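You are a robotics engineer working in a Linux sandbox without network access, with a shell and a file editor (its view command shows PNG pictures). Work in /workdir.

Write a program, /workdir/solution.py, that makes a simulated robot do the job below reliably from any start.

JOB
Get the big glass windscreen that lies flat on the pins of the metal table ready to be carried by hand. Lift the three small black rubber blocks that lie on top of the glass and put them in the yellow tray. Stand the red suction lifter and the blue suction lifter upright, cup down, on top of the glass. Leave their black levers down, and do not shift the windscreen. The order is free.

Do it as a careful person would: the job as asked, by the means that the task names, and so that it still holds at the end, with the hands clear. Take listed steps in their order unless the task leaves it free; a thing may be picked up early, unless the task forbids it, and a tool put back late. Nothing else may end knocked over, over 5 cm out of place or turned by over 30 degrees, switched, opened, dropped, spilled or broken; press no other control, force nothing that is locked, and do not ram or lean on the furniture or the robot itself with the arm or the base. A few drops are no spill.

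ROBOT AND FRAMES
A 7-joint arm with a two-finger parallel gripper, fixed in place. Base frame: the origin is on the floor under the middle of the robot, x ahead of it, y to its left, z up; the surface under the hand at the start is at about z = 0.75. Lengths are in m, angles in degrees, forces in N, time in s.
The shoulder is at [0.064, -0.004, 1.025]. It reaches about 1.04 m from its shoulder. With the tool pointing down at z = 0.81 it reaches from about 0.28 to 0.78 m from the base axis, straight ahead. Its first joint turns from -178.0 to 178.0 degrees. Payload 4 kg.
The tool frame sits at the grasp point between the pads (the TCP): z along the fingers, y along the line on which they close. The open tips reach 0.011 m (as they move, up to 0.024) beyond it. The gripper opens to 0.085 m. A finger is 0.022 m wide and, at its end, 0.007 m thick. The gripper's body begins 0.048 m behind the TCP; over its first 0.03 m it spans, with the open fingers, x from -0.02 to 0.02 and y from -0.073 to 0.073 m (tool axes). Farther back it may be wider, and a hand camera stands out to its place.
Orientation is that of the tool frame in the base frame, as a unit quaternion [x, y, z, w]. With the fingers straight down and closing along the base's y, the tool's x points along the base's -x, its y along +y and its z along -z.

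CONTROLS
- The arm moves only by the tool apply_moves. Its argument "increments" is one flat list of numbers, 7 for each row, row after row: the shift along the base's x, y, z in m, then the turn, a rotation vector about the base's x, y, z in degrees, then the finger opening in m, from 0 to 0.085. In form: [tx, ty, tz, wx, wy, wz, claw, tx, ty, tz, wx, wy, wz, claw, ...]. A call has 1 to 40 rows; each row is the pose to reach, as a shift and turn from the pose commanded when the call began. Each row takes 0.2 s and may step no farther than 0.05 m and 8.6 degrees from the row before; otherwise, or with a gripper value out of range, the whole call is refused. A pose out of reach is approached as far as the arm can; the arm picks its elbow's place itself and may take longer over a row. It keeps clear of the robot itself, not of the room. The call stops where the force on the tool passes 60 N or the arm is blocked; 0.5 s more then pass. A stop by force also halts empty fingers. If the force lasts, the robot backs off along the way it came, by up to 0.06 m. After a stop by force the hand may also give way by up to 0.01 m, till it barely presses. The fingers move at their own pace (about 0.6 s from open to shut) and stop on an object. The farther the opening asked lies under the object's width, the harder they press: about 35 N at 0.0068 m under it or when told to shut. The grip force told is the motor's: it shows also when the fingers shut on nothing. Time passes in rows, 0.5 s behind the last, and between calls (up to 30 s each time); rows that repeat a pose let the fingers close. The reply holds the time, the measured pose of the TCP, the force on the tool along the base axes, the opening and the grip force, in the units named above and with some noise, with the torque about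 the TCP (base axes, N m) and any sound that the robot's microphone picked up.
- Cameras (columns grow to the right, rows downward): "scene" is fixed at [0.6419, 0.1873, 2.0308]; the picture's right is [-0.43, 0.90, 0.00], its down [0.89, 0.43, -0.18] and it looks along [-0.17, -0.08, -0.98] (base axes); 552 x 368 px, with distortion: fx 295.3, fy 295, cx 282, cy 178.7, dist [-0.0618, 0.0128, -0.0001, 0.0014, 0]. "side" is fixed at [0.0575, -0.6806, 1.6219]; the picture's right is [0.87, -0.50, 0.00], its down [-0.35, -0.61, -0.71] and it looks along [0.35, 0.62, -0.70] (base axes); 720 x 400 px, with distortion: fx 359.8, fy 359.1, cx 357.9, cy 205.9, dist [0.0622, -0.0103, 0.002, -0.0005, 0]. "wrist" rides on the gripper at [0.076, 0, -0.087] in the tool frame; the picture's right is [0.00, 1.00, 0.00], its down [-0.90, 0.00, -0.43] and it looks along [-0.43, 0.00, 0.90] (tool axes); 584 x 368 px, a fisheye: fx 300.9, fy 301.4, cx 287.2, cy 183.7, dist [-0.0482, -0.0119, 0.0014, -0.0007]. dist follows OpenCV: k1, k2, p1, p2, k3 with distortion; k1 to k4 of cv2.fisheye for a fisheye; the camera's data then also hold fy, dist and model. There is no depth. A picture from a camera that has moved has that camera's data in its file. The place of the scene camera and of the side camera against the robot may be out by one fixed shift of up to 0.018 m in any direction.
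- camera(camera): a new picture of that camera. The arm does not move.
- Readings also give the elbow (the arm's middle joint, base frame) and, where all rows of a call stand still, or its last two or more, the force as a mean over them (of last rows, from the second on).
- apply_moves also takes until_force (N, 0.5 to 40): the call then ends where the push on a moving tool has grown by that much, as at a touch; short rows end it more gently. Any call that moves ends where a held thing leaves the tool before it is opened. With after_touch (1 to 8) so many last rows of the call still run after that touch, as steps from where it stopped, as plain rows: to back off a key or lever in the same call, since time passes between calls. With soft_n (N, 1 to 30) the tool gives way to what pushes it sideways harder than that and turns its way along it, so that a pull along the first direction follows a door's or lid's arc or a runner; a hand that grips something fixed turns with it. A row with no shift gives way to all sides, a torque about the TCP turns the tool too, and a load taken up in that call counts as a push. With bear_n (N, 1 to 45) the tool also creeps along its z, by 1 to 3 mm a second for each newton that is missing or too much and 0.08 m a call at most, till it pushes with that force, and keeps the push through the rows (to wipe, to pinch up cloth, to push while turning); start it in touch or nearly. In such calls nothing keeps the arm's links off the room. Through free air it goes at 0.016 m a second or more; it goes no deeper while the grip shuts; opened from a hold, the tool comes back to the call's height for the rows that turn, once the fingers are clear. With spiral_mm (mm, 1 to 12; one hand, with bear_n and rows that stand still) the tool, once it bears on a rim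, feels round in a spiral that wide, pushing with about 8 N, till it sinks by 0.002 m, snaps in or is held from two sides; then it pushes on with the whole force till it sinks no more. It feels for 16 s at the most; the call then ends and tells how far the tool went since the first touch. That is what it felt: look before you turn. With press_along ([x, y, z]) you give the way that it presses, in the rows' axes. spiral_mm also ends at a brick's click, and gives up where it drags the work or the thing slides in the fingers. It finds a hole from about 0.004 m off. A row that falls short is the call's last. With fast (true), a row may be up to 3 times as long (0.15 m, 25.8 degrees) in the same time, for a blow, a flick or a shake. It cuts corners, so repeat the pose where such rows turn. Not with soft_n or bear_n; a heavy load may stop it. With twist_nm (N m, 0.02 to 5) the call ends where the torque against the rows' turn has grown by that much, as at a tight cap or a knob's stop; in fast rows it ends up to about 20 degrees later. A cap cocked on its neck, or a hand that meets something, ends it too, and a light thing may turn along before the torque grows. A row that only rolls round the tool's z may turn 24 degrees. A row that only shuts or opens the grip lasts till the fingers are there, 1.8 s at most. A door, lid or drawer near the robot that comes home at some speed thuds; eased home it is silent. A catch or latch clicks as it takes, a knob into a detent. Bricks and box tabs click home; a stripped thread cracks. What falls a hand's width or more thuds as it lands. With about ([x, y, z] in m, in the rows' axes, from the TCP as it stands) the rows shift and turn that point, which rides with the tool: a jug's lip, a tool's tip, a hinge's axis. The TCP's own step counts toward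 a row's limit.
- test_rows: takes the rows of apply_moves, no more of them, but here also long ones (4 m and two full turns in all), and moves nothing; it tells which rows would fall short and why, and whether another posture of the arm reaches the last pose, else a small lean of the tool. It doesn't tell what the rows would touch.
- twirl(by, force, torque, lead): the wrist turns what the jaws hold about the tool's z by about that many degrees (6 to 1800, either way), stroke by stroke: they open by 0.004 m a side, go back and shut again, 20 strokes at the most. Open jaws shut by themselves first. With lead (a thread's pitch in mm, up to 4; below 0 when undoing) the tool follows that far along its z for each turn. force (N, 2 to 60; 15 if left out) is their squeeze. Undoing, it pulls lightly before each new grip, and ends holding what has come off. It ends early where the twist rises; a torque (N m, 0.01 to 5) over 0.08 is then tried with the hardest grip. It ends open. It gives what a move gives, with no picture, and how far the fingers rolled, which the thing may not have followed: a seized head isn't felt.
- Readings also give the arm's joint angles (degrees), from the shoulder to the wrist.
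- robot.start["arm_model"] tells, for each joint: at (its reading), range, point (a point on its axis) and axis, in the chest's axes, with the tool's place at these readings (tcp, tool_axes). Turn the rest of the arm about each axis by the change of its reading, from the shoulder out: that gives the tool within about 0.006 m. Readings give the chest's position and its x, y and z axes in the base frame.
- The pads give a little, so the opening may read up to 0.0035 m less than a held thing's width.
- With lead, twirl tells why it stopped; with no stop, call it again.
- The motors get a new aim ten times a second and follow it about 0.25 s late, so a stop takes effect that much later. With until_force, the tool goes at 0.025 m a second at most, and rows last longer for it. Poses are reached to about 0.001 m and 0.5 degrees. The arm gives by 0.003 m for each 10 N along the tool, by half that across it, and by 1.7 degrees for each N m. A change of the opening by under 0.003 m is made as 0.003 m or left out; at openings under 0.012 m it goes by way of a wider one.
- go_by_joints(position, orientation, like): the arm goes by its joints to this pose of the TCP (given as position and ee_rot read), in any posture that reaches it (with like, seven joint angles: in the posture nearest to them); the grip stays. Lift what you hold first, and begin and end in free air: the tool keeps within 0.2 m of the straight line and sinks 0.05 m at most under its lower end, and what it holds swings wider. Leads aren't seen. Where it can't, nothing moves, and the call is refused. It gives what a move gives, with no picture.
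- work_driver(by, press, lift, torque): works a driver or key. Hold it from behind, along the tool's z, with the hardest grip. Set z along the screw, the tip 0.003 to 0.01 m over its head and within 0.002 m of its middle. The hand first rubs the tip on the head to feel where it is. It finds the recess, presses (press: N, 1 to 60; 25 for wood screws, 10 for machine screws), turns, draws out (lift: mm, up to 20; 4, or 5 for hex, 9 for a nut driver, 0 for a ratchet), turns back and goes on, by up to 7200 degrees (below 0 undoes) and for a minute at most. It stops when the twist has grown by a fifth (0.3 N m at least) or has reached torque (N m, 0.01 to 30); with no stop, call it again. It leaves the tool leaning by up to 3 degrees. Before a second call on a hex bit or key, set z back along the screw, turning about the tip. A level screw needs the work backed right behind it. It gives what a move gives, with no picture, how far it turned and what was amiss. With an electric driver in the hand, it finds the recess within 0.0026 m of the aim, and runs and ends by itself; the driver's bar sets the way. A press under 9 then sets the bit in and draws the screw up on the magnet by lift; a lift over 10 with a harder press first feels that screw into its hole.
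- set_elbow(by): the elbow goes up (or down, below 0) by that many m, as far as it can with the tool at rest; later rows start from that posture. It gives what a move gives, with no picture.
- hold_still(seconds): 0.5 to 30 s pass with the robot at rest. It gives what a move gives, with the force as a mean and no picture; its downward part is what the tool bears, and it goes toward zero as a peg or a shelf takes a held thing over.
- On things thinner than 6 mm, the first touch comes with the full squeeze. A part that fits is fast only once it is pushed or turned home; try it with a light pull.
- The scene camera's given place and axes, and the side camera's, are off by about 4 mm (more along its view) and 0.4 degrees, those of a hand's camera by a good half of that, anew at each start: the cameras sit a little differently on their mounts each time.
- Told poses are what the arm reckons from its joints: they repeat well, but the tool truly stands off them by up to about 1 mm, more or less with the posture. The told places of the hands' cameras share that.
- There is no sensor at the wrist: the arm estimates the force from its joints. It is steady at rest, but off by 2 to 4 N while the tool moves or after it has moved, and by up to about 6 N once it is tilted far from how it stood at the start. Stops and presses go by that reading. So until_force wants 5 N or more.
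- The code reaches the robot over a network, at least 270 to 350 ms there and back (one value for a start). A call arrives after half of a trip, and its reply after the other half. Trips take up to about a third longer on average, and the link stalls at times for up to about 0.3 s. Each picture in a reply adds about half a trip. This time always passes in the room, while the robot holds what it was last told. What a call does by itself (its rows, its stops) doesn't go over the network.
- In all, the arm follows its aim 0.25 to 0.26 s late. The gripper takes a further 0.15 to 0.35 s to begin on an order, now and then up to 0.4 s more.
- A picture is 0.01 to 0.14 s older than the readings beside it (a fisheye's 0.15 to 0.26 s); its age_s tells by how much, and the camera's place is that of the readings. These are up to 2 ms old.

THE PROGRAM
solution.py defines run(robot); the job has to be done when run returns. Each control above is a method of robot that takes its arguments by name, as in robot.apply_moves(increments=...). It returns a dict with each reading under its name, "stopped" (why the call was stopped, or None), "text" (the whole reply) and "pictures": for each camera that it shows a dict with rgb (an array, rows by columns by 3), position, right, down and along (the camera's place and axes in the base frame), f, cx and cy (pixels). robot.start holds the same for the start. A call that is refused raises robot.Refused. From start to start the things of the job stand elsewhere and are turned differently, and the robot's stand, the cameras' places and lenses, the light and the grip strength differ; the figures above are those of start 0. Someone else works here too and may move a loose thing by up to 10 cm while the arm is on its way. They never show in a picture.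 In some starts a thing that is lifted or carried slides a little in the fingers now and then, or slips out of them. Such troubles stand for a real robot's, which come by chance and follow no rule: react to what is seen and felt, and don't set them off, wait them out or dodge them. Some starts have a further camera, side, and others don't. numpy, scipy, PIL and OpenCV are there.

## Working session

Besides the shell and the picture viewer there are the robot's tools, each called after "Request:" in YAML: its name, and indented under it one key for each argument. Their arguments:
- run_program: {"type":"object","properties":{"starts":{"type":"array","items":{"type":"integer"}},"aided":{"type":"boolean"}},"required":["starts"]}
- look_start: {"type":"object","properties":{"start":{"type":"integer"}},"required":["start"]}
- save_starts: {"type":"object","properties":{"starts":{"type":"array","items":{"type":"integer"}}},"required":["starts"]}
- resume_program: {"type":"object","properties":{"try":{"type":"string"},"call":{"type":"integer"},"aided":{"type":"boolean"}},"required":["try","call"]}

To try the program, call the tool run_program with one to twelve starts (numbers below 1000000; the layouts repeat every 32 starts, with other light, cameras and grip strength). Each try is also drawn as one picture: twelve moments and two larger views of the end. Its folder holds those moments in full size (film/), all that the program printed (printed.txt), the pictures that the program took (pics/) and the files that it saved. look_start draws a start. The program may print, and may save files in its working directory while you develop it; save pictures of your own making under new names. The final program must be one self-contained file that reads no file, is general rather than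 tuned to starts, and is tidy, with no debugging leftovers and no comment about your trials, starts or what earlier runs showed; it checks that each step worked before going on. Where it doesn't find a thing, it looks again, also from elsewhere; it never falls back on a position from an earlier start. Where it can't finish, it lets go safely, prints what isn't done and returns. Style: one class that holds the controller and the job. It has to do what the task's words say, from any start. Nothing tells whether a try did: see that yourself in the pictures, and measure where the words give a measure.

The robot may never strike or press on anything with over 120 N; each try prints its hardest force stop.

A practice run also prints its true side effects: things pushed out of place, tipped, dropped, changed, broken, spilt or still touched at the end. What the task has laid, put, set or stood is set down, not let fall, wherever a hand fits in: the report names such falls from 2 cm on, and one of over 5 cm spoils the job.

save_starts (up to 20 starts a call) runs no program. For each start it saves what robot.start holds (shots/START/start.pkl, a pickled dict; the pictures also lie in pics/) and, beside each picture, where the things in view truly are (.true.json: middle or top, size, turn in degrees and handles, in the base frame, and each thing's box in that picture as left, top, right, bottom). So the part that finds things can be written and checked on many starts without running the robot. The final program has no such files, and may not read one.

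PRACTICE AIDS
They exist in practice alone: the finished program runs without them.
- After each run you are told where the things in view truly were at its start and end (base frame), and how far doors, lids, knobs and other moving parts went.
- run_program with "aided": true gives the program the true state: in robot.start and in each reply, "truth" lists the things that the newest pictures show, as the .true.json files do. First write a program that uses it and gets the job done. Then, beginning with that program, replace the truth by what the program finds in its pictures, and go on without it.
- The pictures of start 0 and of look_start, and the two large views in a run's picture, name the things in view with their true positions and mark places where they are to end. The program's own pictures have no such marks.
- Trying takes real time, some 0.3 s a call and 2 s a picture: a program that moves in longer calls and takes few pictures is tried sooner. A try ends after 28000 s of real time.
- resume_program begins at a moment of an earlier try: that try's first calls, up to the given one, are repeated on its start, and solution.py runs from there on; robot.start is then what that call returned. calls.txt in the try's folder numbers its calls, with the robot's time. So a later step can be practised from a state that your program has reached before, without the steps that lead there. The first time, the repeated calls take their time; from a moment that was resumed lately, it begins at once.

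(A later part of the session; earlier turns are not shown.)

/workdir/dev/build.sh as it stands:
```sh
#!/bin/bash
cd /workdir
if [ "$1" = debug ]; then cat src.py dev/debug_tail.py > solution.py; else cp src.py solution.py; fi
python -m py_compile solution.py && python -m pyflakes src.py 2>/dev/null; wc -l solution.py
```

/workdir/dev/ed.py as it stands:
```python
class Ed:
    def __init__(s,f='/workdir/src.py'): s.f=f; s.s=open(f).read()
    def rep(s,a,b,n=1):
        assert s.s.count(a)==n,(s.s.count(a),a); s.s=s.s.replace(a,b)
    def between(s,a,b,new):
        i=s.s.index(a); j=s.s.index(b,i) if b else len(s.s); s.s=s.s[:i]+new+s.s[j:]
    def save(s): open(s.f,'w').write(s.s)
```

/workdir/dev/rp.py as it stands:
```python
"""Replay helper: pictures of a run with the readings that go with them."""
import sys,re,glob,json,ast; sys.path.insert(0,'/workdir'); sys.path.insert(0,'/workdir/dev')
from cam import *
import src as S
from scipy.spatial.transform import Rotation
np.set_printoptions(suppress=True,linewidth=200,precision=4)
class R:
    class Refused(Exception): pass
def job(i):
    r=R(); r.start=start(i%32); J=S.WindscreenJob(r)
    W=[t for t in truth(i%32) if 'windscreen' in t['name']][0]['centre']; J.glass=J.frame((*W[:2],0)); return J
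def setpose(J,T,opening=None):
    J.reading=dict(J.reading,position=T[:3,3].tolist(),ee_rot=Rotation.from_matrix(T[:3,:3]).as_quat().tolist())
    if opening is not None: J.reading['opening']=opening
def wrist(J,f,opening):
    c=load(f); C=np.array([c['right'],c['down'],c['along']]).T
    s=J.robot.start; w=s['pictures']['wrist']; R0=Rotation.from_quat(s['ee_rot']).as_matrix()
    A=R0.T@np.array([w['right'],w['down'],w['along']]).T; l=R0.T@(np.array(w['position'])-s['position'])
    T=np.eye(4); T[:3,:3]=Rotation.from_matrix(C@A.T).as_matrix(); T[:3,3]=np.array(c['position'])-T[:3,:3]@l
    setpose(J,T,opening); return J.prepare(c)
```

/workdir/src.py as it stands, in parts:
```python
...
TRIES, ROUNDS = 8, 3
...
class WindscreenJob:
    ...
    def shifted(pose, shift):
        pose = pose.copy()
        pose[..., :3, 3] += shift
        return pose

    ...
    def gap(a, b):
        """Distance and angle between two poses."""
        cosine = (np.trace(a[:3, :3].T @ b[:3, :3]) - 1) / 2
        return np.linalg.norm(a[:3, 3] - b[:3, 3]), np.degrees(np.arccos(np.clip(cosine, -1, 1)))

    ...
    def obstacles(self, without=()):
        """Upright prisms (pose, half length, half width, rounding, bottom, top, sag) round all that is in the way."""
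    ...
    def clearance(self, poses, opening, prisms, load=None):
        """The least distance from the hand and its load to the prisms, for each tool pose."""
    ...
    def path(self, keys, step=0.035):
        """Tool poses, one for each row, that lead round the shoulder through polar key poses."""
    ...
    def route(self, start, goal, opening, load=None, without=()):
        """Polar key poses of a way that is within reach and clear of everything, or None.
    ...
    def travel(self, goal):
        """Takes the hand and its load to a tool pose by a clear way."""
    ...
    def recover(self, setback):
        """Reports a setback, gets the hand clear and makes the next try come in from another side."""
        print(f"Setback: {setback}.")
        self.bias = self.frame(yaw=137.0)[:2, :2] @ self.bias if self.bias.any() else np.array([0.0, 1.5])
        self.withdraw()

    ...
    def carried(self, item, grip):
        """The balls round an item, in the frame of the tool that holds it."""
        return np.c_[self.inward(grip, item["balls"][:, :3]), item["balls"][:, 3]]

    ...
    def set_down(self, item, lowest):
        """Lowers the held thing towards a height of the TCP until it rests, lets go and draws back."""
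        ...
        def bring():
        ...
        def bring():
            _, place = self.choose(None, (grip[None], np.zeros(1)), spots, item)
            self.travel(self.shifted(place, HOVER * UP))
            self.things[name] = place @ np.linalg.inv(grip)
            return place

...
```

View /tmp/g.png

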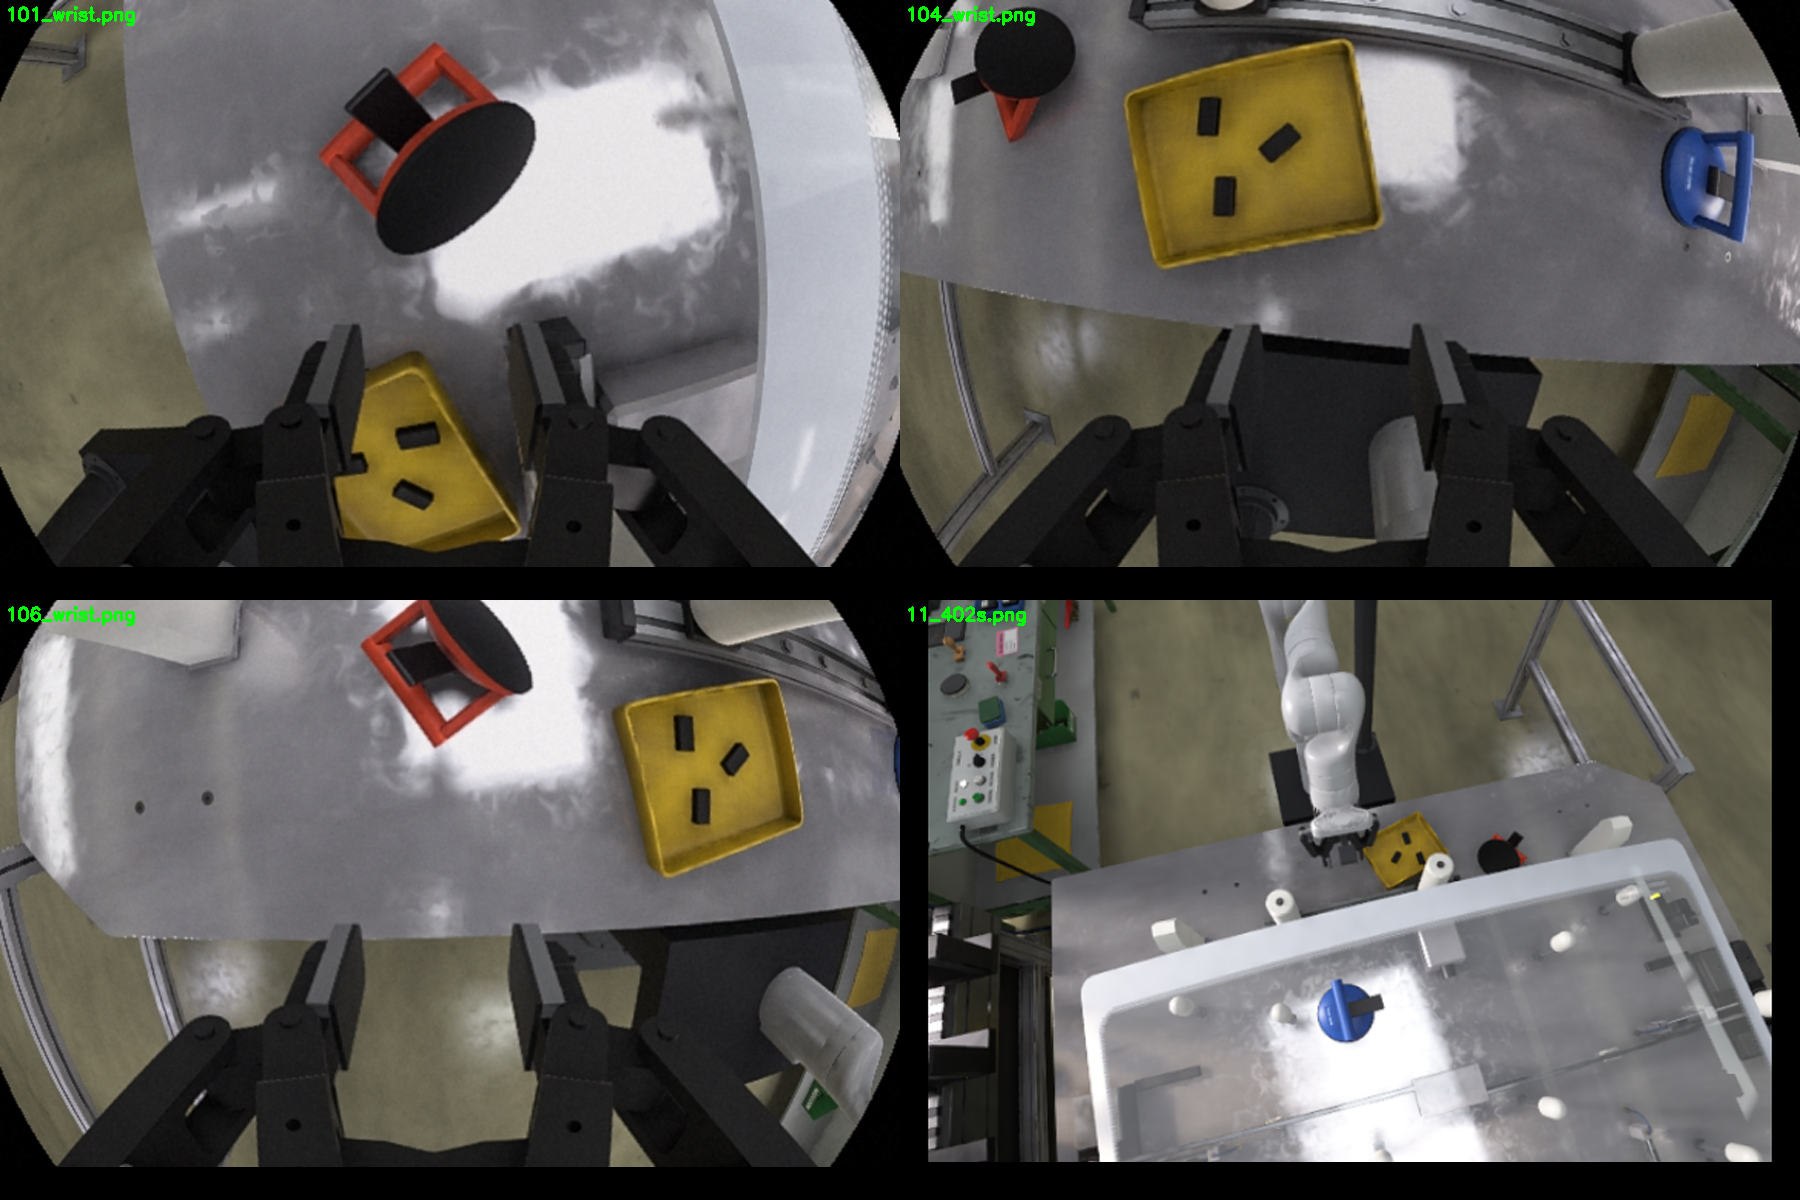

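```bash
cd /workdir; cat > /tmp/e.py <<'EOF'
import sys; sys.path.insert(0,'/workdir/dev')
from ed import Ed
e=Ed()
e.rep('''        for _ in range(ROUNDS):
            try:
                return self.set_down(item, bring()[2, 3] - 0.02)
            except self.setbacks as setback:
                if not self.held:
                    raise
                self.recover(setback)
        try:
            self.travel(origin)
''','''        try:
            for _ in range(ROUNDS):
                try:
                    return self.set_down(item, bring()[2, 3] - 0.02)
                except self.setbacks as setback:
                    if not self.held:
                        raise
                    self.recover(setback)
            self.travel(origin)
''')
e.save()
EOF
python /tmp/e.py; awk 'length>120{print FILENAME": "FNR}' src.py; sed -n '/def exposure/,/def to_polar/p;/def crossings/,/# -* moving/p' src.py; for c in $(grep -oE "^[A-Z_, ]+ =" src.py | tr -d '=,' ); do n=$(grep -c "\b$c\b" src.py); [ $n -lt 2 ] && echo unused $c; done; for m in $(grep -oE "def [a-z_]+" src.py | cut -c5-); do n=$(grep -c "\b$m\b" src.py); [ $n -lt 2 ] && echo unused $m; done; cd dev; sed -n 1,40p t7.py
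```

```text
    def exposure(self, poses, prisms, hang):
        """A cost for carrying a lifter through tool poses: it grows with the drop below and over edges and things."""
        points = poses[:, :3, 3]
        depth = self.inward(self.glass, points)[:, 0]
        uneven = depth < TABLE_X[0] + CUP_RADIUS
        for pose, half_x, half_y, rounding, *_ in prisms:
            beside = np.maximum(abs(self.inward(pose, points)[:, :2]) - (half_x, half_y), 0)
            uneven |= np.linalg.norm(beside, axis=1) < rounding + CUP_RADIUS + 0.005
        drop = np.clip((points[:, 2] - hang - TABLE_Z - 0.1) / 0.15, 0, 1)
        return np.sum(0.08 + (drop + 0.7 * uneven) * (depth < 0.025 - GLASS_HALF[0]))

    # ------------------------------------------------------------------ paths

    def to_polar(self, pose):
    def crossings(self, start, goal, hang):
        """Polar ways from the table to the glass: low to a spot before a gap, up there, and squarely over the edge."""
        def key(depth, y, height, share):
            ahead, side, _ = self.outward(self.glass, (depth - GLASS_HALF[0], y, 0.0)) - self.shoulder
            roll = start[3] + share * (goal[3] - start[3])
            return np.r_[np.degrees(np.arctan2(side, ahead)), np.hypot(ahead, side), height, roll, start[4:]]

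        start_y = self.inward(self.glass, self.from_polar([start])[0, :3, 3])[1]
        turns = (0.0, 0.0), (0.0, 0.5), (0.5, 0.5), (1.0, 1.0)      # share of the roll done before and after the rise
        for y, lead, (early, late) in product(GAPS, (0.09, 0.13), turns):
            low, high = start[2] + 0.04, GLASS_Z - GLASS_SAG * y * y + hang + 0.036
            detour = [key(-0.19, start_y, low - 0.01, early / 3), key(-0.19, (start_y + 3 * y) / 4, low, early)]
            onward = [key(-lead, y, low, early), key(-lead, y, high, late), key(0.04, y, high, late), goal]
            yield [start, *onward]
            yield [start, *detour, *onward]

    def route(self, start, goal, opening, load=None, without=()):
        """Polar key poses of a way that is within reach and clear of everything, or None.

        A lifter is carried low over flat tops as far as it can be, where it would land on its cup.
        """
        ends = np.array([start, goal])
        prisms = self.obstacles(without)
        room, ease = self.clearance(ends, opening, prisms, load), min(self.ease(ends).min() - 1, 2)
        hang = 0.03 if load is None else max(0.03, (load[:, 3] - load[:, :3] @ start[2, :3]).max())

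        def climb(pose, height, radius, aside):
            if pose[2, 3] > height - 0.01:
                top = self.to_polar(pose)
                return [self.to_polar(pose), np.r_[top[0], min(top[1], radius), top[2:]]]
            rise = height - pose[2, 3]
            away = -self.glass[:3, 0] * (aside if rise > 0.12 else 0.0)
            keys = [self.to_polar(self.shifted(pose, shift)) for shift in
                    (0 * UP, away + 0.25 * rise * UP, away + 0.6 * rise * UP, away + rise * UP)]
            keys[-1][1] = min(keys[-1][1], radius)
            return keys

        ways = [[self.to_polar(start), self.to_polar(goal)]]
        for extra, radius, aside in product((0.0, 0.05, 0.1), (1.0, 0.7, 0.6, 0.5, 0.4), (0.0, 0.03)):
            height = STOPS_Z + 0.04 + hang + extra
            ways.append(climb(start, height, radius, aside) + climb(goal, height, radius, aside)[::-1])
        if self.held in LIFTERS and [self.covers("glass", end[:3, 3]) for end in ends] == [False, True]:
            ways.extend(self.crossings(*ways[0], hang))
            ways.sort(key=lambda keys: self.exposure(self.path(keys, CARRY_STEP), prisms, hang))
        best, best_spare = None, -1.0
        for keys in ways:
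            poses = self.path(keys, 0.02)
            if self.ease(poses).min() < ease:
                continue
            from_ends = np.linalg.norm(poses[:, None, :3, 3] - ends[:, :3, 3], axis=-1)
            wanted = np.minimum((room + 0.2 * from_ends).min(1), 0.027)
            clear = self.clearance(poses, opening, prisms, load)
            spare = (clear - wanted).min()
            if spare > -0.002:
                return keys
            if spare > best_spare and clear.min() > min(0.006, room.min() - 0.002):
                best, best_spare = keys, spare
        return best

    # ------------------------------------------------------------------ moving
unused __init__
from rp import *
import time
from multiprocessing import Pool
balls=None
def one(seed):
    rng=np.random.default_rng(seed)
    J=job(seed%32); W=np.array([rng.choice([0.977,1.027]),rng.choice([-0.094,-0.044,0.006,0.056,0.106,0.156]),0]); J.glass=J.frame(W)
    def free(p,r):
        x,y,_=p-W
        for c in S.ROLLERS+S.POSTS:
            if np.hypot(x-c[0],y-c[1])<r+0.04: return False
        if x>-0.513-r and -0.34-r<y<0.21+r: return False
        return np.hypot(*p[:2])>0.2+r*0.5
    while True:
        t=W+[rng.uniform(-.73,-.61),rng.uniform(-.4,.15),.75]
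        r=W+[rng.uniform(-.74,-.52),rng.uniform(-.1,.56),.75]
        b=W+[rng.uniform(-.74,-.52),rng.uniform(-.73,-.2),.75]
        if free(t,.1) and free(r,.06) and free(b,.06) and min(np.linalg.norm(t-r),np.linalg.norm(t-b))>.19 and np.linalg.norm(r-b)>.3 and max(np.hypot(*r[:2]),np.hypot(*b[:2]))<0.83: break
    J.things={'tray':J.frame(t,rng.uniform(0,360)),'red':J.frame(r,rng.uniform(0,360)),'blue':J.frame(b,rng.uniform(0,360))}
    setpose(J,J.from_polar([(0,0.47,1.2,0,0,-20)])[0],0.046)
    out=[]
    item = {"name": "block", "widths": (0.008, 0.022), "opening": 0.046, "release": 0.03, "standoff": 0.09,
                "guard": 0.035, "balls": np.array([(x, 0.0, S.BLOCK_SIZE[2] / 2, 0.011) for x in (-0.008, 0.008)])}
    for x,y in ((-.347,-.036),(-.327,.064),(-.367,-.156)):
        try:
            g,p=J.choose(J.on_glass(x,y),J.block_grips(),J.tray_spots(),item); J.blocks['tray'].append(p@np.linalg.inv(g))
        except RuntimeError as e: out.append('B')
    balls = [(*point, 0.016) for point in J.ring(0.045, 0.015, 12)]+[(0.0, -0.068, 0.039, 0.017), (-0.047, 0.0, .086, 0.013), (0.047, 0.0, .086, 0.013)]
    for n in S.LIFTERS:
        item = {"name": n, "opening": 0.052, "release": 0.046,"standoff": 0.11, "guard": 0.05, "balls": np.array(balls)}
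        try:
            g,p=J.choose(J.things[n],J.lifter_grips(),J.glass_spots(n),item)
            if J.route(J.pose,J.backed(J.things[n]@g,0.11),0.052) is None: out.append(n+'-route')
            J.things[n]=p@np.linalg.inv(g)
        except RuntimeError as e: out.append((n,J.things[n][:2,3].round(2).tolist(),(J.things[n][:2,3]-W[:2]).round(2).tolist(),round(np.degrees(np.arctan2(J.things[n][1,0],J.things[n][0,0])))))
    return seed,W[:2].tolist(),t[:2].round(2).tolist(),out
if __name__=='__main__':
    with Pool(4) as P:
        res=P.map(one,range(int(sys.argv[1]),int(sys.argv[2])))
    bad=[r for r in res if r[3]]
```

```bash
cd /workdir/dev; sed -i 's/"standoff": 0.11, "guard": 0.05,/"standoff": 0.115, "guard": 0.055,/; s/J.things\[n\]@g,0.11)/J.things[n]@g,0.115)/; s/Pool(4)/Pool(2)/' t7.py; python - <<'EOF'
s=open('t7.py').read()
s=s.replace("            J.things[n]=p@np.linalg.inv(g)\n","""            J.held=n; k=J.route(J.shifted(J.things[n]@g,S.LIFT*S.UP),J.shifted(p,S.HOVER*S.UP),0.022,J.carried(item,g)); J.held=None
            if k is None: out.append(n+'-carry')
            else:
                P=J.path(k,S.CARRY_STEP); steps=np.array([J.gap(a,b) for a,b in zip(P,P[1:])]); c=J.clearance(P,0.022,J.obstacles((n,)),J.carried(item,g)).min()
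                if steps[:,0].max()>0.045 or steps[:,1].max()>8.2 or c<0.005: out.append((n,'steps',steps.max(0),c))
            J.things[n]=p@np.linalg.inv(g)
""")
open('t7.py','w').write(s)
EOF
time python t7.py 0 200; cd ..; dev/build.sh; cmp src.py solution.py && echo final
```

```text
1 of 200
(193, [1.027, 0.056], [0.35, -0.02], [('red', 'steps', array([0.0275, 3.4143]), np.float64(0.004184271002620789))])
967 solution.py
final
real	4m7.888s
user	7m51.400s
sys	0m11.798s
```

Request:
run_program:
  starts: [60,61,62,64,65,66,67,68,69,70,71,72]

```text
start 60: the program ran to its end; ended at 273 s after 113 calls; force stops 0; side effects: none; picture: runs/014_start60/film.png
truly, at the start (base frame, m): spacer block middle [0.63, 0.07, 0.982], turned 180.0 degrees; kit tray top [0.303, -0.172, 0.754], turned -15.0 degrees; spacer block middle [0.65, 0.17, 0.982], turned 180.0 degrees; spacer block middle [0.61, -0.05, 0.979], turned 180.0 degrees; suction lifter middle [0.281, 0.306, 0.798], turned -92.0 degrees; black-edged windscreen middle [0.977, 0.106, 0.937], turned 180.0 degrees; suction lifter middle [0.384, -0.638, 0.798], turned -112.0 degrees; far stop roller middle [0.494, -0.16, 0.901], turned to 0.0 degrees (shut 0.0, open 360.0); kit tray middle [0.303, -0.172, 0.767], turned -15.0 degrees
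truly, at the end (base frame, m): spacer block middle [0.332, -0.185, 0.76], turned -76.0 degrees; kit tray top [0.303, -0.172, 0.754], turned -15.0 degrees; spacer block middle [0.28, -0.166, 0.76], turned 14.0 degrees; spacer block middle [0.242, -0.193, 0.76], turned 29.0 degrees; suction lifter middle [0.756, 0.288, 1.021], turned 45.0 degrees; black-edged windscreen middle [0.977, 0.106, 0.937], turned 180.0 degrees; suction lifter middle [0.778, -0.08, 1.021], turned -30.0 degrees; far stop roller middle [0.494, -0.16, 0.901], turned to 0.0 degrees (shut 0.0, open 360.0); blue lifter lever middle [0.765, -0.103, 1.008], turned to -0.0 degrees (shut 0.0, open 52.0); near stop roller middle [0.494, 0.21, 0.901], turned to 0.0 degrees (shut 0.0, open 360.0); red lifter lever middle [0.775, 0.269, 1.01], turned to -0.0 degrees (shut 0.0, open 52.0)
truly, parts that move: far stop roller turns from 0 (shut) to 360 (open) degrees: 0 at the start, 0 to 0 on the way, 0 at the end; near stop roller turns from 0 (shut) to 360 (open) degrees: 0 at the start, 0 to 0 on the way, 0 at the end; blue lifter lever turns from 0 (shut) to 52 (open) degrees: -0 at the start, -0 to -0 on the way, -0 at the end; red lifter lever turns from 0 (shut) to 52 (open) degrees: -0 at the start, -0 to -0 on the way, -0 at the end
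Done: the blocks lie in the tray and both lifters stand on the glass.

start 61: the program ran to its end; ended at 282 s after 116 calls; force stops 0; side effects: none; picture: runs/014_start61/film.png
truly, at the start (base frame, m): spacer block middle [0.63, 0.02, 0.982], turned 180.0 degrees; kit tray top [0.341, -0.315, 0.754], turned -63.0 degrees; spacer block middle [0.65, 0.12, 0.982], turned 180.0 degrees; spacer block middle [0.61, -0.1, 0.979], turned 180.0 degrees; suction lifter middle [0.297, -0.011, 0.798], turned 86.0 degrees; black-edged windscreen middle [0.977, 0.056, 0.937], turned 180.0 degrees; suction lifter middle [0.361, -0.554, 0.798], turned -26.0 degrees; far stop roller middle [0.494, -0.21, 0.901], turned to 0.0 degrees (shut 0.0, open 360.0); near stop roller middle [0.494, 0.16, 0.901], turned to 0.0 degrees (shut 0.0, open 360.0); red lifter lever middle [0.324, -0.013, 0.787], turned to -0.0 degrees (shut 0.0, open 52.0)
truly, at the end (base frame, m): spacer block middle [0.329, -0.291, 0.76], turned -153.0 degrees; kit tray top [0.341, -0.315, 0.754], turned -63.0 degrees; spacer block middle [0.354, -0.341, 0.76], turned 103.0 degrees; spacer block middle [0.282, -0.284, 0.76], turned -18.0 degrees; suction lifter middle [0.775, 0.24, 1.021], turned -135.0 degrees; black-edged windscreen middle [0.977, 0.056, 0.937], turned 180.0 degrees; suction lifter middle [0.776, -0.125, 1.021], turned -75.0 degrees; blue lifter lever middle [0.75, -0.132, 1.009], turned to -0.0 degrees (shut 0.0, open 52.0); far stop roller middle [0.494, -0.21, 0.901], turned to 0.0 degrees (shut 0.0, open 360.0); near stop roller middle [0.494, 0.16, 0.901], turned to 0.0 degrees (shut 0.0, open 360.0)
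truly, parts that move: far stop roller turns from 0 (shut) to 360 (open) degrees: 0 at the start, 0 to 0 on the way, 0 at the end; near stop roller turns from 0 (shut) to 360 (open) degrees: 0 at the start, 0 to 0 on the way, 0 at the end; red lifter lever turns from 0 (shut) to 52 (open) degrees: -0 at the start, -0 to -0 on the way, -0 at the end; blue lifter lever turns from 0 (shut) to 52 (open) degrees: -0 at the start, -0 to -0 on the way, -0 at the end
Setback: the blue lifter isn't where it was.
Done: the blocks lie in the tray and both lifters stand on the glass.

start 62: the program ran to its end; ended at 259 s after 104 calls; force stops 0; side effects: none; picture: runs/014_start62/film.png
truly, at the start (base frame, m): spacer block middle [0.68, 0.12, 0.982], turned 180.0 degrees; kit tray top [0.367, 0.183, 0.754], turned 17.0 degrees; spacer block middle [0.7, 0.22, 0.982], turned 180.0 degrees; spacer block middle [0.66, -0.001, 0.979], turned 180.0 degrees; suction lifter middle [0.314, 0.686, 0.798], turned -15.0 degrees; black-edged windscreen middle [1.028, 0.156, 0.937], turned 180.0 degrees; suction lifter middle [0.311, -0.068, 0.798], turned -10.0 degrees; near stop roller middle [0.544, 0.26, 0.901], turned to 0.0 degrees (shut 0.0, open 360.0); far stop roller middle [0.544, -0.11, 0.901], turned to 0.0 degrees (shut 0.0, open 360.0); kit tray middle [0.367, 0.183, 0.767], turned 17.0 degrees
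truly, at the end (base frame, m): spacer block middle [0.341, 0.176, 0.76], turned 2.0 degrees; kit tray top [0.367, 0.183, 0.754], turned 17.0 degrees; spacer block middle [0.393, 0.193, 0.76], turned 122.0 degrees; spacer block middle [0.431, 0.167, 0.76], turned 154.0 degrees; suction lifter middle [0.768, 0.298, 1.023], turned -120.0 degrees; black-edged windscreen middle [1.028, 0.156, 0.937], turned 180.0 degrees; suction lifter middle [0.828, -0.026, 1.021], turned 135.0 degrees; far stop roller middle [0.544, -0.11, 0.901], turned to 0.0 degrees (shut 0.0, open 360.0); blue lifter lever middle [0.848, -0.007, 1.01], turned to -0.0 degrees (shut 0.0, open 52.0); near stop roller middle [0.544, 0.26, 0.901], turned to 0.0 degrees (shut 0.0, open 360.0)
truly, parts that move: near stop roller turns from 0 (shut) to 360 (open) degrees: 0 at the start, 0 to 0 on the way, 0 at the end; far stop roller turns from 0 (shut) to 360 (open) degrees: 0 at the start, 0 to 0 on the way, 0 at the end; blue lifter lever turns from 0 (shut) to 52 (open) degrees: -0 at the start, -0 to -0 on the way, -0 at the end; red lifter lever turns from 0 (shut) to 52 (open) degrees: -0 at the start, -0 to -0 on the way, -0 at the end
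Done: the blocks lie in the tray and both lifters stand on the glass.

start 64: the program ran to its end; ended at 259 s after 113 calls; force stops 0; side effects: none; picture: runs/014_start64/film.png
truly, at the start (base frame, m): spacer block middle [0.63, 0.02, 0.982], turned 180.0 degrees; kit tray top [0.289, -0.128, 0.754], turned 16.0 degrees; spacer block middle [0.65, 0.12, 0.982], turned 180.0 degrees; spacer block middle [0.61, -0.1, 0.979], turned 180.0 degrees; suction lifter middle [0.429, 0.42, 0.798], turned -69.0 degrees; black-edged windscreen middle [0.977, 0.056, 0.937], turned 180.0 degrees; suction lifter middle [0.321, -0.39, 0.798], turned 0.0 degrees; far stop roller middle [0.494, -0.21, 0.901], turned to 0.0 degrees (shut 0.0, open 360.0); blue lifter lever middle [0.321, -0.417, 0.787], turned to -0.0 degrees (shut 0.0, open 52.0); kit tray middle [0.289, -0.128, 0.767], turned 16.0 degrees
truly, at the end (base frame, m): spacer block middle [0.318, -0.122, 0.76], turned -75.0 degrees; kit tray top [0.289, -0.128, 0.754], turned 16.0 degrees; spacer block middle [0.263, -0.137, 0.76], turned 15.0 degrees; spacer block middle [0.28, -0.096, 0.76], turned -59.0 degrees; suction lifter middle [0.778, 0.235, 1.021], turned -150.0 degrees; black-edged windscreen middle [0.977, 0.056, 0.937], turned 180.0 degrees; suction lifter middle [0.781, -0.127, 1.021], turned -16.0 degrees; far stop roller middle [0.494, -0.21, 0.901], turned to 0.0 degrees (shut 0.0, open 360.0); blue lifter lever middle [0.774, -0.153, 1.008], turned to -0.0 degrees (shut 0.0, open 52.0); near stop roller middle [0.494, 0.16, 0.901], turned to 0.0 degrees (shut 0.0, open 360.0)
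truly, parts that move: far stop roller turns from 0 (shut) to 360 (open) degrees: 0 at the start, 0 to 0 on the way, 0 at the end; blue lifter lever turns from 0 (shut) to 52 (open) degrees: -0 at the start, -0 to -0 on the way, -0 at the end; near stop roller turns from 0 (shut) to 360 (open) degrees: 0 at the start, 0 to 0 on the way, 0 at the end; red lifter lever turns from 0 (shut) to 52 (open) degrees: -0 at the start, -0 to -0 on the way, -0 at the end; glass feeler slides from 0 (shut) to 25 (open) mm: 10.8 at the start, 10.8 to 10.8 on the way, 10.8 at the end
Done: the blocks lie in the tray and both lifters stand on the glass.

start 65: the program ran to its end; ended at 290 s after 116 calls; force stops 0; side effects: none; picture: runs/014_start65/film.png
truly, at the start (base frame, m): spacer block middle [0.68, 0.07, 0.982], turned 180.0 degrees; kit tray top [0.344, -0.163, 0.754], turned -79.0 degrees; spacer block middle [0.7, 0.17, 0.982], turned 180.0 degrees; spacer block middle [0.66, -0.051, 0.979], turned 180.0 degrees; suction lifter middle [0.307, 0.288, 0.798], turned 159.0 degrees; black-edged windscreen middle [1.027, 0.106, 0.937], turned 180.0 degrees; suction lifter middle [0.425, -0.415, 0.798], turned 161.0 degrees; far stop roller middle [0.544, -0.16, 0.901], turned to 0.0 degrees (shut 0.0, open 360.0); kit tray middle [0.344, -0.163, 0.767], turned -79.0 degrees
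truly, at the end (base frame, m): spacer block middle [0.35, -0.189, 0.76], turned -94.0 degrees; kit tray top [0.344, -0.163, 0.754], turned -79.0 degrees; spacer block middle [0.339, -0.134, 0.76], turned 41.0 degrees; spacer block middle [0.32, -0.224, 0.76], turned 56.0 degrees; suction lifter middle [0.789, 0.252, 1.022], turned 45.0 degrees; black-edged windscreen middle [1.027, 0.106, 0.937], turned 180.0 degrees; suction lifter middle [0.809, -0.072, 1.021], turned -180.0 degrees; far stop roller middle [0.544, -0.16, 0.901], turned to 0.0 degrees (shut 0.0, open 360.0); blue lifter lever middle [0.809, -0.045, 1.01], turned to -0.0 degrees (shut 0.0, open 52.0); near stop roller middle [0.544, 0.21, 0.901], turned to 0.0 degrees (shut 0.0, open 360.0); red lifter lever middle [0.808, 0.233, 1.012], turned to -0.0 degrees (shut 0.0, open 52.0)
truly, parts that move: far stop roller turns from 0 (shut) to 360 (open) degrees: 0 at the start, 0 to 0 on the way, 0 at the end; blue lifter lever turns from 0 (shut) to 52 (open) degrees: -0 at the start, -0 to -0 on the way, -0 at the end; near stop roller turns from 0 (shut) to 360 (open) degrees: 0 at the start, 0 to 0 on the way, 0 at the end; red lifter lever turns from 0 (shut) to 52 (open) degrees: -0 at the start, -0 to -0 on the way, -0 at the end
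Setback: the red lifter isn't where it was.
Done: the blocks lie in the tray and both lifters stand on the glass.

start 66: the program ran to its end; ended at 269 s after 115 calls; force stops 0; side effects: none; picture: runs/014_start66/film.png
truly, at the start (base frame, m): spacer block middle [0.68, 0.07, 0.982], turned 180.0 degrees; kit tray top [0.335, 0.07, 0.754], turned 26.0 degrees; spacer block middle [0.7, 0.17, 0.982], turned 180.0 degrees; spacer block middle [0.66, -0.051, 0.979], turned 180.0 degrees; suction lifter middle [0.334, 0.503, 0.798], turned -104.0 degrees; black-edged windscreen middle [1.027, 0.106, 0.937], turned 180.0 degrees; suction lifter middle [0.327, -0.354, 0.798], turned -50.0 degrees; far stop roller middle [0.544, -0.16, 0.901], turned to 0.0 degrees (shut 0.0, open 360.0); near stop roller middle [0.544, 0.21, 0.901], turned to 0.0 degrees (shut 0.0, open 360.0); kit tray middle [0.335, 0.07, 0.767], turned 26.0 degrees
truly, at the end (base frame, m): spacer block middle [0.287, 0.088, 0.76], turned -35.0 degrees; kit tray top [0.335, 0.07, 0.754], turned 26.0 degrees; spacer block middle [0.354, 0.077, 0.76], turned 70.0 degrees; spacer block middle [0.318, 0.024, 0.76], turned -65.0 degrees; suction lifter middle [0.79, 0.256, 1.022], turned 165.0 degrees; black-edged windscreen middle [1.027, 0.106, 0.937], turned 180.0 degrees; suction lifter middle [0.826, -0.075, 1.021], turned -30.0 degrees; far stop roller middle [0.544, -0.16, 0.901], turned to 0.0 degrees (shut 0.0, open 360.0); blue lifter lever middle [0.813, -0.098, 1.008], turned to -0.0 degrees (shut 0.0, open 52.0); near stop roller middle [0.544, 0.21, 0.901], turned to 0.0 degrees (shut 0.0, open 360.0)
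truly, parts that move: far stop roller turns from 0 (shut) to 360 (open) degrees: 0 at the start, 0 to 0 on the way, 0 at the end; near stop roller turns from 0 (shut) to 360 (open) degrees: 0 at the start, 0 to 0 on the way, 0 at the end; red lifter lever turns from 0 (shut) to 52 (open) degrees: -0 at the start, -0 to -0 on the way, -0 at the end; blue lifter lever turns from 0 (shut) to 52 (open) degrees: -0 at the start, -0 to -0 on the way, -0 at the end; glass feeler slides from 0 (shut) to 25 (open) mm: 10.8 at the start, 10.8 to 10.8 on the way, 10.8 at the end
Setback: the blue lifter slipped out of the fingers.
Done: the blocks lie in the tray and both lifters stand on the glass.

start 67: the program ran to its end; ended at 282 s after 114 calls; force stops 0; side effects: none; picture: runs/014_start67/film.png
truly, at the start (base frame, m): spacer block middle [0.68, 0.12, 0.982], turned 180.0 degrees; kit tray top [0.375, -0.014, 0.754], turned 65.0 degrees; spacer block middle [0.7, 0.22, 0.982], turned 180.0 degrees; spacer block middle [0.66, -0.001, 0.979], turned 180.0 degrees; suction lifter middle [0.441, 0.332, 0.798], turned -1.0 degrees; black-edged windscreen middle [1.028, 0.156, 0.937], turned 180.0 degrees; suction lifter middle [0.32, -0.442, 0.798], turned -109.0 degrees; near stop roller middle [0.544, 0.26, 0.901], turned to 0.0 degrees (shut 0.0, open 360.0); red lifter lever middle [0.441, 0.305, 0.787], turned to -0.0 degrees (shut 0.0, open 52.0)
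truly, at the end (base frame, m): spacer block middle [0.4, 0.037, 0.76], turned 65.0 degrees; kit tray top [0.375, -0.014, 0.754], turned 65.0 degrees; spacer block middle [0.365, -0.039, 0.76], turned 65.0 degrees; spacer block middle [0.356, 0.022, 0.76], turned -39.0 degrees; suction lifter middle [0.768, 0.294, 1.023], turned 45.0 degrees; black-edged windscreen middle [1.028, 0.156, 0.937], turned 180.0 degrees; suction lifter middle [0.809, -0.031, 1.021], turned -30.0 degrees; far stop roller middle [0.544, -0.11, 0.901], turned to 0.0 degrees (shut 0.0, open 360.0); blue lifter lever middle [0.795, -0.054, 1.008], turned to -0.0 degrees (shut 0.0, open 52.0); near stop roller middle [0.544, 0.26, 0.901], turned to 0.0 degrees (shut 0.0, open 360.0); red lifter lever middle [0.787, 0.274, 1.012], turned to -0.0 degrees (shut 0.0, open 52.0)
truly, parts that move: near stop roller turns from 0 (shut) to 360 (open) degrees: 0 at the start, 0 to 0 on the way, 0 at the end; red lifter lever turns from 0 (shut) to 52 (open) degrees: -0 at the start, -0 to -0 on the way, -0 at the end; far stop roller turns from 0 (shut) to 360 (open) degrees: 0 at the start, 0 to 0 on the way, 0 at the end; blue lifter lever turns from 0 (shut) to 52 (open) degrees: -0 at the start, -0 to -0 on the way, -0 at the end
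Setback: the red lifter isn't where it was.
Done: the blocks lie in the tray and both lifters stand on the glass.

start 68: the program ran to its end; ended at 270 s after 109 calls; force stops 0; side effects: none; picture: runs/014_start68/film.png
truly, at the start (base frame, m): spacer block middle [0.63, -0.13, 0.982], turned 180.0 degrees; kit tray top [0.272, -0.256, 0.754], turned -69.0 degrees; spacer block middle [0.65, -0.03, 0.982], turned 180.0 degrees; spacer block middle [0.61, -0.25, 0.979], turned 180.0 degrees; suction lifter middle [0.3, -0.023, 0.798], turned -133.0 degrees; black-edged windscreen middle [0.977, -0.094, 0.937], turned 180.0 degrees; suction lifter middle [0.27, -0.764, 0.798], turned 124.0 degrees; near stop roller middle [0.494, 0.01, 0.901], turned to 0.0 degrees (shut 0.0, open 360.0); far stop roller middle [0.494, -0.36, 0.901], turned to 0.0 degrees (shut 0.0, open 360.0); red lifter lever middle [0.28, -0.005, 0.787], turned to -0.0 degrees (shut 0.0, open 52.0); kit tray middle [0.272, -0.256, 0.767], turned -69.0 degrees
truly, at the end (base frame, m): spacer block middle [0.285, -0.279, 0.76], turned -9.0 degrees; kit tray top [0.272, -0.256, 0.754], turned -69.0 degrees; spacer block middle [0.261, -0.228, 0.76], turned -99.0 degrees; spacer block middle [0.258, -0.318, 0.76], turned -114.0 degrees; suction lifter middle [0.779, 0.092, 1.021], turned -15.0 degrees; black-edged windscreen middle [0.977, -0.094, 0.937], turned 180.0 degrees; suction lifter middle [0.756, -0.276, 1.021], turned 180.0 degrees; near stop roller middle [0.494, 0.01, 0.901], turned to 0.0 degrees (shut 0.0, open 360.0); blue lifter lever middle [0.756, -0.248, 1.01], turned to -0.0 degrees (shut 0.0, open 52.0); far stop roller middle [0.494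, -0.36, 0.901], turned to 0.0 degrees (shut 0.0, open 360.0); red lifter lever middle [0.772, 0.065, 1.01], turned to -0.0 degrees (shut 0.0, open 52.0)
truly, parts that move: near stop roller turns from 0 (shut) to 360 (open) degrees: 0 at the start, 0 to 0 on the way, 0 at the end; far stop roller turns from 0 (shut) to 360 (open) degrees: 0 at the start, 0 to 0 on the way, 0 at the end; red lifter lever turns from 0 (shut) to 52 (open) degrees: -0 at the start, -0 to -0 on the way, -0 at the end; blue lifter lever turns from 0 (shut) to 52 (open) degrees: -0 at the start, -0 to -0 on the way, -0 at the end
Done: the blocks lie in the tray and both lifters stand on the glass.

start 69: the program ran to its end; ended at 264 s after 114 calls; force stops 0; side effects: none; picture: runs/014_start69/film.png
truly, at the start (base frame, m): spacer block middle [0.68, 0.07, 0.982], turned 180.0 degrees; kit tray top [0.396, -0.031, 0.754], turned 79.0 degrees; spacer block middle [0.7, 0.17, 0.982], turned 180.0 degrees; spacer block middle [0.66, -0.051, 0.979], turned 180.0 degrees; suction lifter middle [0.418, 0.509, 0.798], turned -121.0 degrees; black-edged windscreen middle [1.027, 0.106, 0.937], turned 180.0 degrees; suction lifter middle [0.376, -0.307, 0.798], turned 64.0 degrees; far stop roller middle [0.544, -0.16, 0.901], turned to 0.0 degrees (shut 0.0, open 360.0); kit tray middle [0.396, -0.031, 0.767], turned 79.0 degrees; near stop roller middle [0.544, 0.21, 0.901], turned to 0.0 degrees (shut 0.0, open 360.0)
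truly, at the end (base frame, m): spacer block middle [0.404, 0.024, 0.76], turned 79.0 degrees; kit tray top [0.396, -0.031, 0.754], turned 79.0 degrees; spacer block middle [0.389, -0.054, 0.76], turned -56.0 degrees; spacer block middle [0.433, -0.034, 0.76], turned -176.0 degrees; suction lifter middle [0.789, 0.252, 1.022], turned -135.0 degrees; black-edged windscreen middle [1.027, 0.106, 0.937], turned 180.0 degrees; suction lifter middle [0.828, -0.074, 1.021], turned 0.0 degrees; far stop roller middle [0.544, -0.16, 0.901], turned to 0.0 degrees (shut 0.0, open 360.0); blue lifter lever middle [0.828, -0.1, 1.008], turned to -0.0 degrees (shut 0.0, open 52.0); near stop roller middle [0.544, 0.21, 0.901], turned to 0.0 degrees (shut 0.0, open 360.0)
truly, parts that move: far stop roller turns from 0 (shut) to 360 (open) degrees: 0 at the start, 0 to 0 on the way, 0 at the end; near stop roller turns from 0 (shut) to 360 (open) degrees: 0 at the start, 0 to 0 on the way, 0 at the end; blue lifter lever turns from 0 (shut) to 52 (open) degrees: -0 at the start, -0 to -0 on the way, -0 at the end; red lifter lever turns from 0 (shut) to 52 (open) degrees: -0 at the start, -0 to -0 on the way, -0 at the end; glass feeler slides from 0 (shut) to 25 (open) mm: 10.8 at the start, 10.8 to 10.8 on the way, 10.8 at the end
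Setback: the red lifter slipped out of the fingers.
Done: the blocks lie in the tray and both lifters stand on the glass.

start 70: the program ran to its end; ended at 261 s after 104 calls; force stops 0; side effects: none; picture: runs/014_start70/film.png
truly, at the start (base frame, m): spacer block middle [0.63, 0.07, 0.982], turned 180.0 degrees; kit tray top [0.334, 0.076, 0.754], turned -105.0 degrees; spacer block middle [0.65, 0.17, 0.982], turned 180.0 degrees; spacer block middle [0.61, -0.05, 0.979], turned 180.0 degrees; suction lifter middle [0.34, 0.409, 0.798], turned 10.0 degrees; black-edged windscreen middle [0.977, 0.106, 0.937], turned 180.0 degrees; suction lifter middle [0.277, -0.259, 0.798], turned 15.0 degrees; near stop roller middle [0.494, 0.21, 0.901], turned to 0.0 degrees (shut 0.0, open 360.0); red lifter lever middle [0.345, 0.382, 0.787], turned to -0.0 degrees (shut 0.0, open 52.0)
truly, at the end (base frame, m): spacer block middle [0.346, 0.104, 0.76], turned 75.0 degrees; kit tray top [0.334, 0.076, 0.754], turned -105.0 degrees; spacer block middle [0.329, 0.049, 0.76], turned 60.0 degrees; spacer block middle [0.317, 0.138, 0.76], turned -60.0 degrees; suction lifter middle [0.761, 0.248, 1.023], turned 45.0 degrees; black-edged windscreen middle [0.977, 0.106, 0.937], turned 180.0 degrees; suction lifter middle [0.777, -0.078, 1.021], turned 0.0 degrees; far stop roller middle [0.494, -0.16, 0.901], turned to 0.0 degrees (shut 0.0, open 360.0); blue lifter lever middle [0.777, -0.105, 1.008], turned to -0.0 degrees (shut 0.0, open 52.0); near stop roller middle [0.494, 0.21, 0.901], turned to 0.0 degrees (shut 0.0, open 360.0); red lifter lever middle [0.78, 0.229, 1.012], turned to -0.0 degrees (shut 0.0, open 52.0)
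truly, parts that move: near stop roller turns from 0 (shut) to 360 (open) degrees: 0 at the start, 0 to 0 on the way, 0 at the end; red lifter lever turns from 0 (shut) to 52 (open) degrees: -0 at the start, -0 to -0 on the way, -0 at the end; far stop roller turns from 0 (shut) to 360 (open) degrees: 0 at the start, 0 to 0 on the way, 0 at the end; blue lifter lever turns from 0 (shut) to 52 (open) degrees: -0 at the start, -0 to -0 on the way, -0 at the end
Done: the blocks lie in the tray and both lifters stand on the glass.

start 71: the program ran to its end; ended at 256 s after 103 calls; force stops 0; side effects: none; picture: runs/014_start71/film.png
truly, at the start (base frame, m): spacer block middle [0.68, 0.02, 0.982], turned -180.0 degrees; kit tray top [0.334, 0.073, 0.754], turned 13.0 degrees; spacer block middle [0.7, 0.12, 0.982], turned 180.0 degrees; spacer block middle [0.66, -0.1, 0.979], turned -180.0 degrees; suction lifter middle [0.403, 0.401, 0.798], turned -84.0 degrees; black-edged windscreen middle [1.027, 0.056, 0.937], turned -180.0 degrees; suction lifter middle [0.34, -0.191, 0.798], turned -27.0 degrees; near stop roller middle [0.544, 0.16, 0.901], turned to 0.0 degrees (shut 0.0, open 360.0); red lifter lever middle [0.376, 0.398, 0.787], turned to -0.0 degrees (shut 0.0, open 52.0); kit tray middle [0.334, 0.073, 0.767], turned 13.0 degrees
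truly, at the end (base frame, m): spacer block middle [0.308, 0.067, 0.76], turned 43.0 degrees; kit tray top [0.334, 0.073, 0.754], turned 13.0 degrees; spacer block middle [0.362, 0.078, 0.76], turned -32.0 degrees; spacer block middle [0.38, 0.119, 0.76], turned -32.0 degrees; suction lifter middle [0.79, 0.235, 1.021], turned -164.0 degrees; black-edged windscreen middle [1.027, 0.056, 0.937], turned -180.0 degrees; suction lifter middle [0.81, -0.129, 1.021], turned -150.0 degrees; far stop roller middle [0.544, -0.21, 0.901], turned to 0.0 degrees (shut 0.0, open 360.0); blue lifter lever middle [0.796, -0.105, 1.01], turned to -0.0 degrees (shut 0.0, open 52.0); near stop roller middle [0.544, 0.16, 0.901], turned to 0.0 degrees (shut 0.0, open 360.0)
truly, parts that move: near stop roller turns from 0 (shut) to 360 (open) degrees: 0 at the start, 0 to 0 on the way, 0 at the end; red lifter lever turns from 0 (shut) to 52 (open) degrees: -0 at the start, -0 to -0 on the way, -0 at the end; far stop roller turns from 0 (shut) to 360 (open) degrees: 0 at the start, 0 to 0 on the way, 0 at the end; blue lifter lever turns from 0 (shut) to 52 (open) degrees: -0 at the start, -0 to -0 on the way, -0 at the end; glass feeler slides from 0 (shut) to 25 (open) mm: 10.8 at the start, 10.8 to 10.8 on the way, 10.8 at the end
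Done: the blocks lie in the tray and both lifters stand on the glass.

start 72: the program ran to its end; ended at 278 s after 110 calls; force stops 0; side effects: none; picture: runs/014_start72/film.png
truly, at the start (base frame, m): spacer block middle [0.63, 0.12, 0.982], turned 180.0 degrees; kit tray top [0.284, -0.142, 0.754], turned 43.0 degrees; spacer block middle [0.65, 0.22, 0.982], turned 180.0 degrees; spacer block middle [0.61, 0.0, 0.979], turned 180.0 degrees; suction lifter middle [0.307, 0.208, 0.798], turned -97.0 degrees; black-edged windscreen middle [0.978, 0.156, 0.937], turned 180.0 degrees; suction lifter middle [0.264, -0.393, 0.798], turned -27.0 degrees; near stop roller middle [0.494, 0.26, 0.901], turned to 0.0 degrees (shut 0.0, open 360.0); red lifter lever middle [0.28, 0.211, 0.787], turned to -0.0 degrees (shut 0.0, open 52.0)
truly, at the end (base frame, m): spacer block middle [0.305, -0.124, 0.76], turned -78.0 degrees; kit tray top [0.284, -0.142, 0.754], turned 43.0 degrees; spacer block middle [0.263, -0.161, 0.76], turned 13.0 degrees; spacer block middle [0.301, -0.078, 0.76], turned -93.0 degrees; suction lifter middle [0.759, 0.294, 1.023], turned 0.0 degrees; black-edged windscreen middle [0.978, 0.156, 0.937], turned 180.0 degrees; suction lifter middle [0.778, -0.028, 1.021], turned -1.0 degrees; far stop roller middle [0.494, -0.11, 0.901], turned to 0.0 degrees (shut 0.0, open 360.0); blue lifter lever middle [0.777, -0.054, 1.008], turned to -0.0 degrees (shut 0.0, open 52.0); near stop roller middle [0.494, 0.26, 0.901], turned to 0.0 degrees (shut 0.0, open 360.0); red lifter lever middle [0.759, 0.267, 1.012], turned to -0.0 degrees (shut 0.0, open 52.0)
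truly, parts that move: near stop roller turns from 0 (shut) to 360 (open) degrees: 0 at the start, 0 to 0 on the way, 0 at the end; red lifter lever turns from 0 (shut) to 52 (open) degrees: -0 at the start, -0 to -0 on the way, -0 at the end; far stop roller turns from 0 (shut) to 360 (open) degrees: 0 at the start, 0 to 0 on the way, 0 at the end; blue lifter lever turns from 0 (shut) to 52 (open) degrees: -0 at the start, -0 to -0 on the way, -0 at the end
Done: the blocks lie in the tray and both lifters stand on the glass.
```

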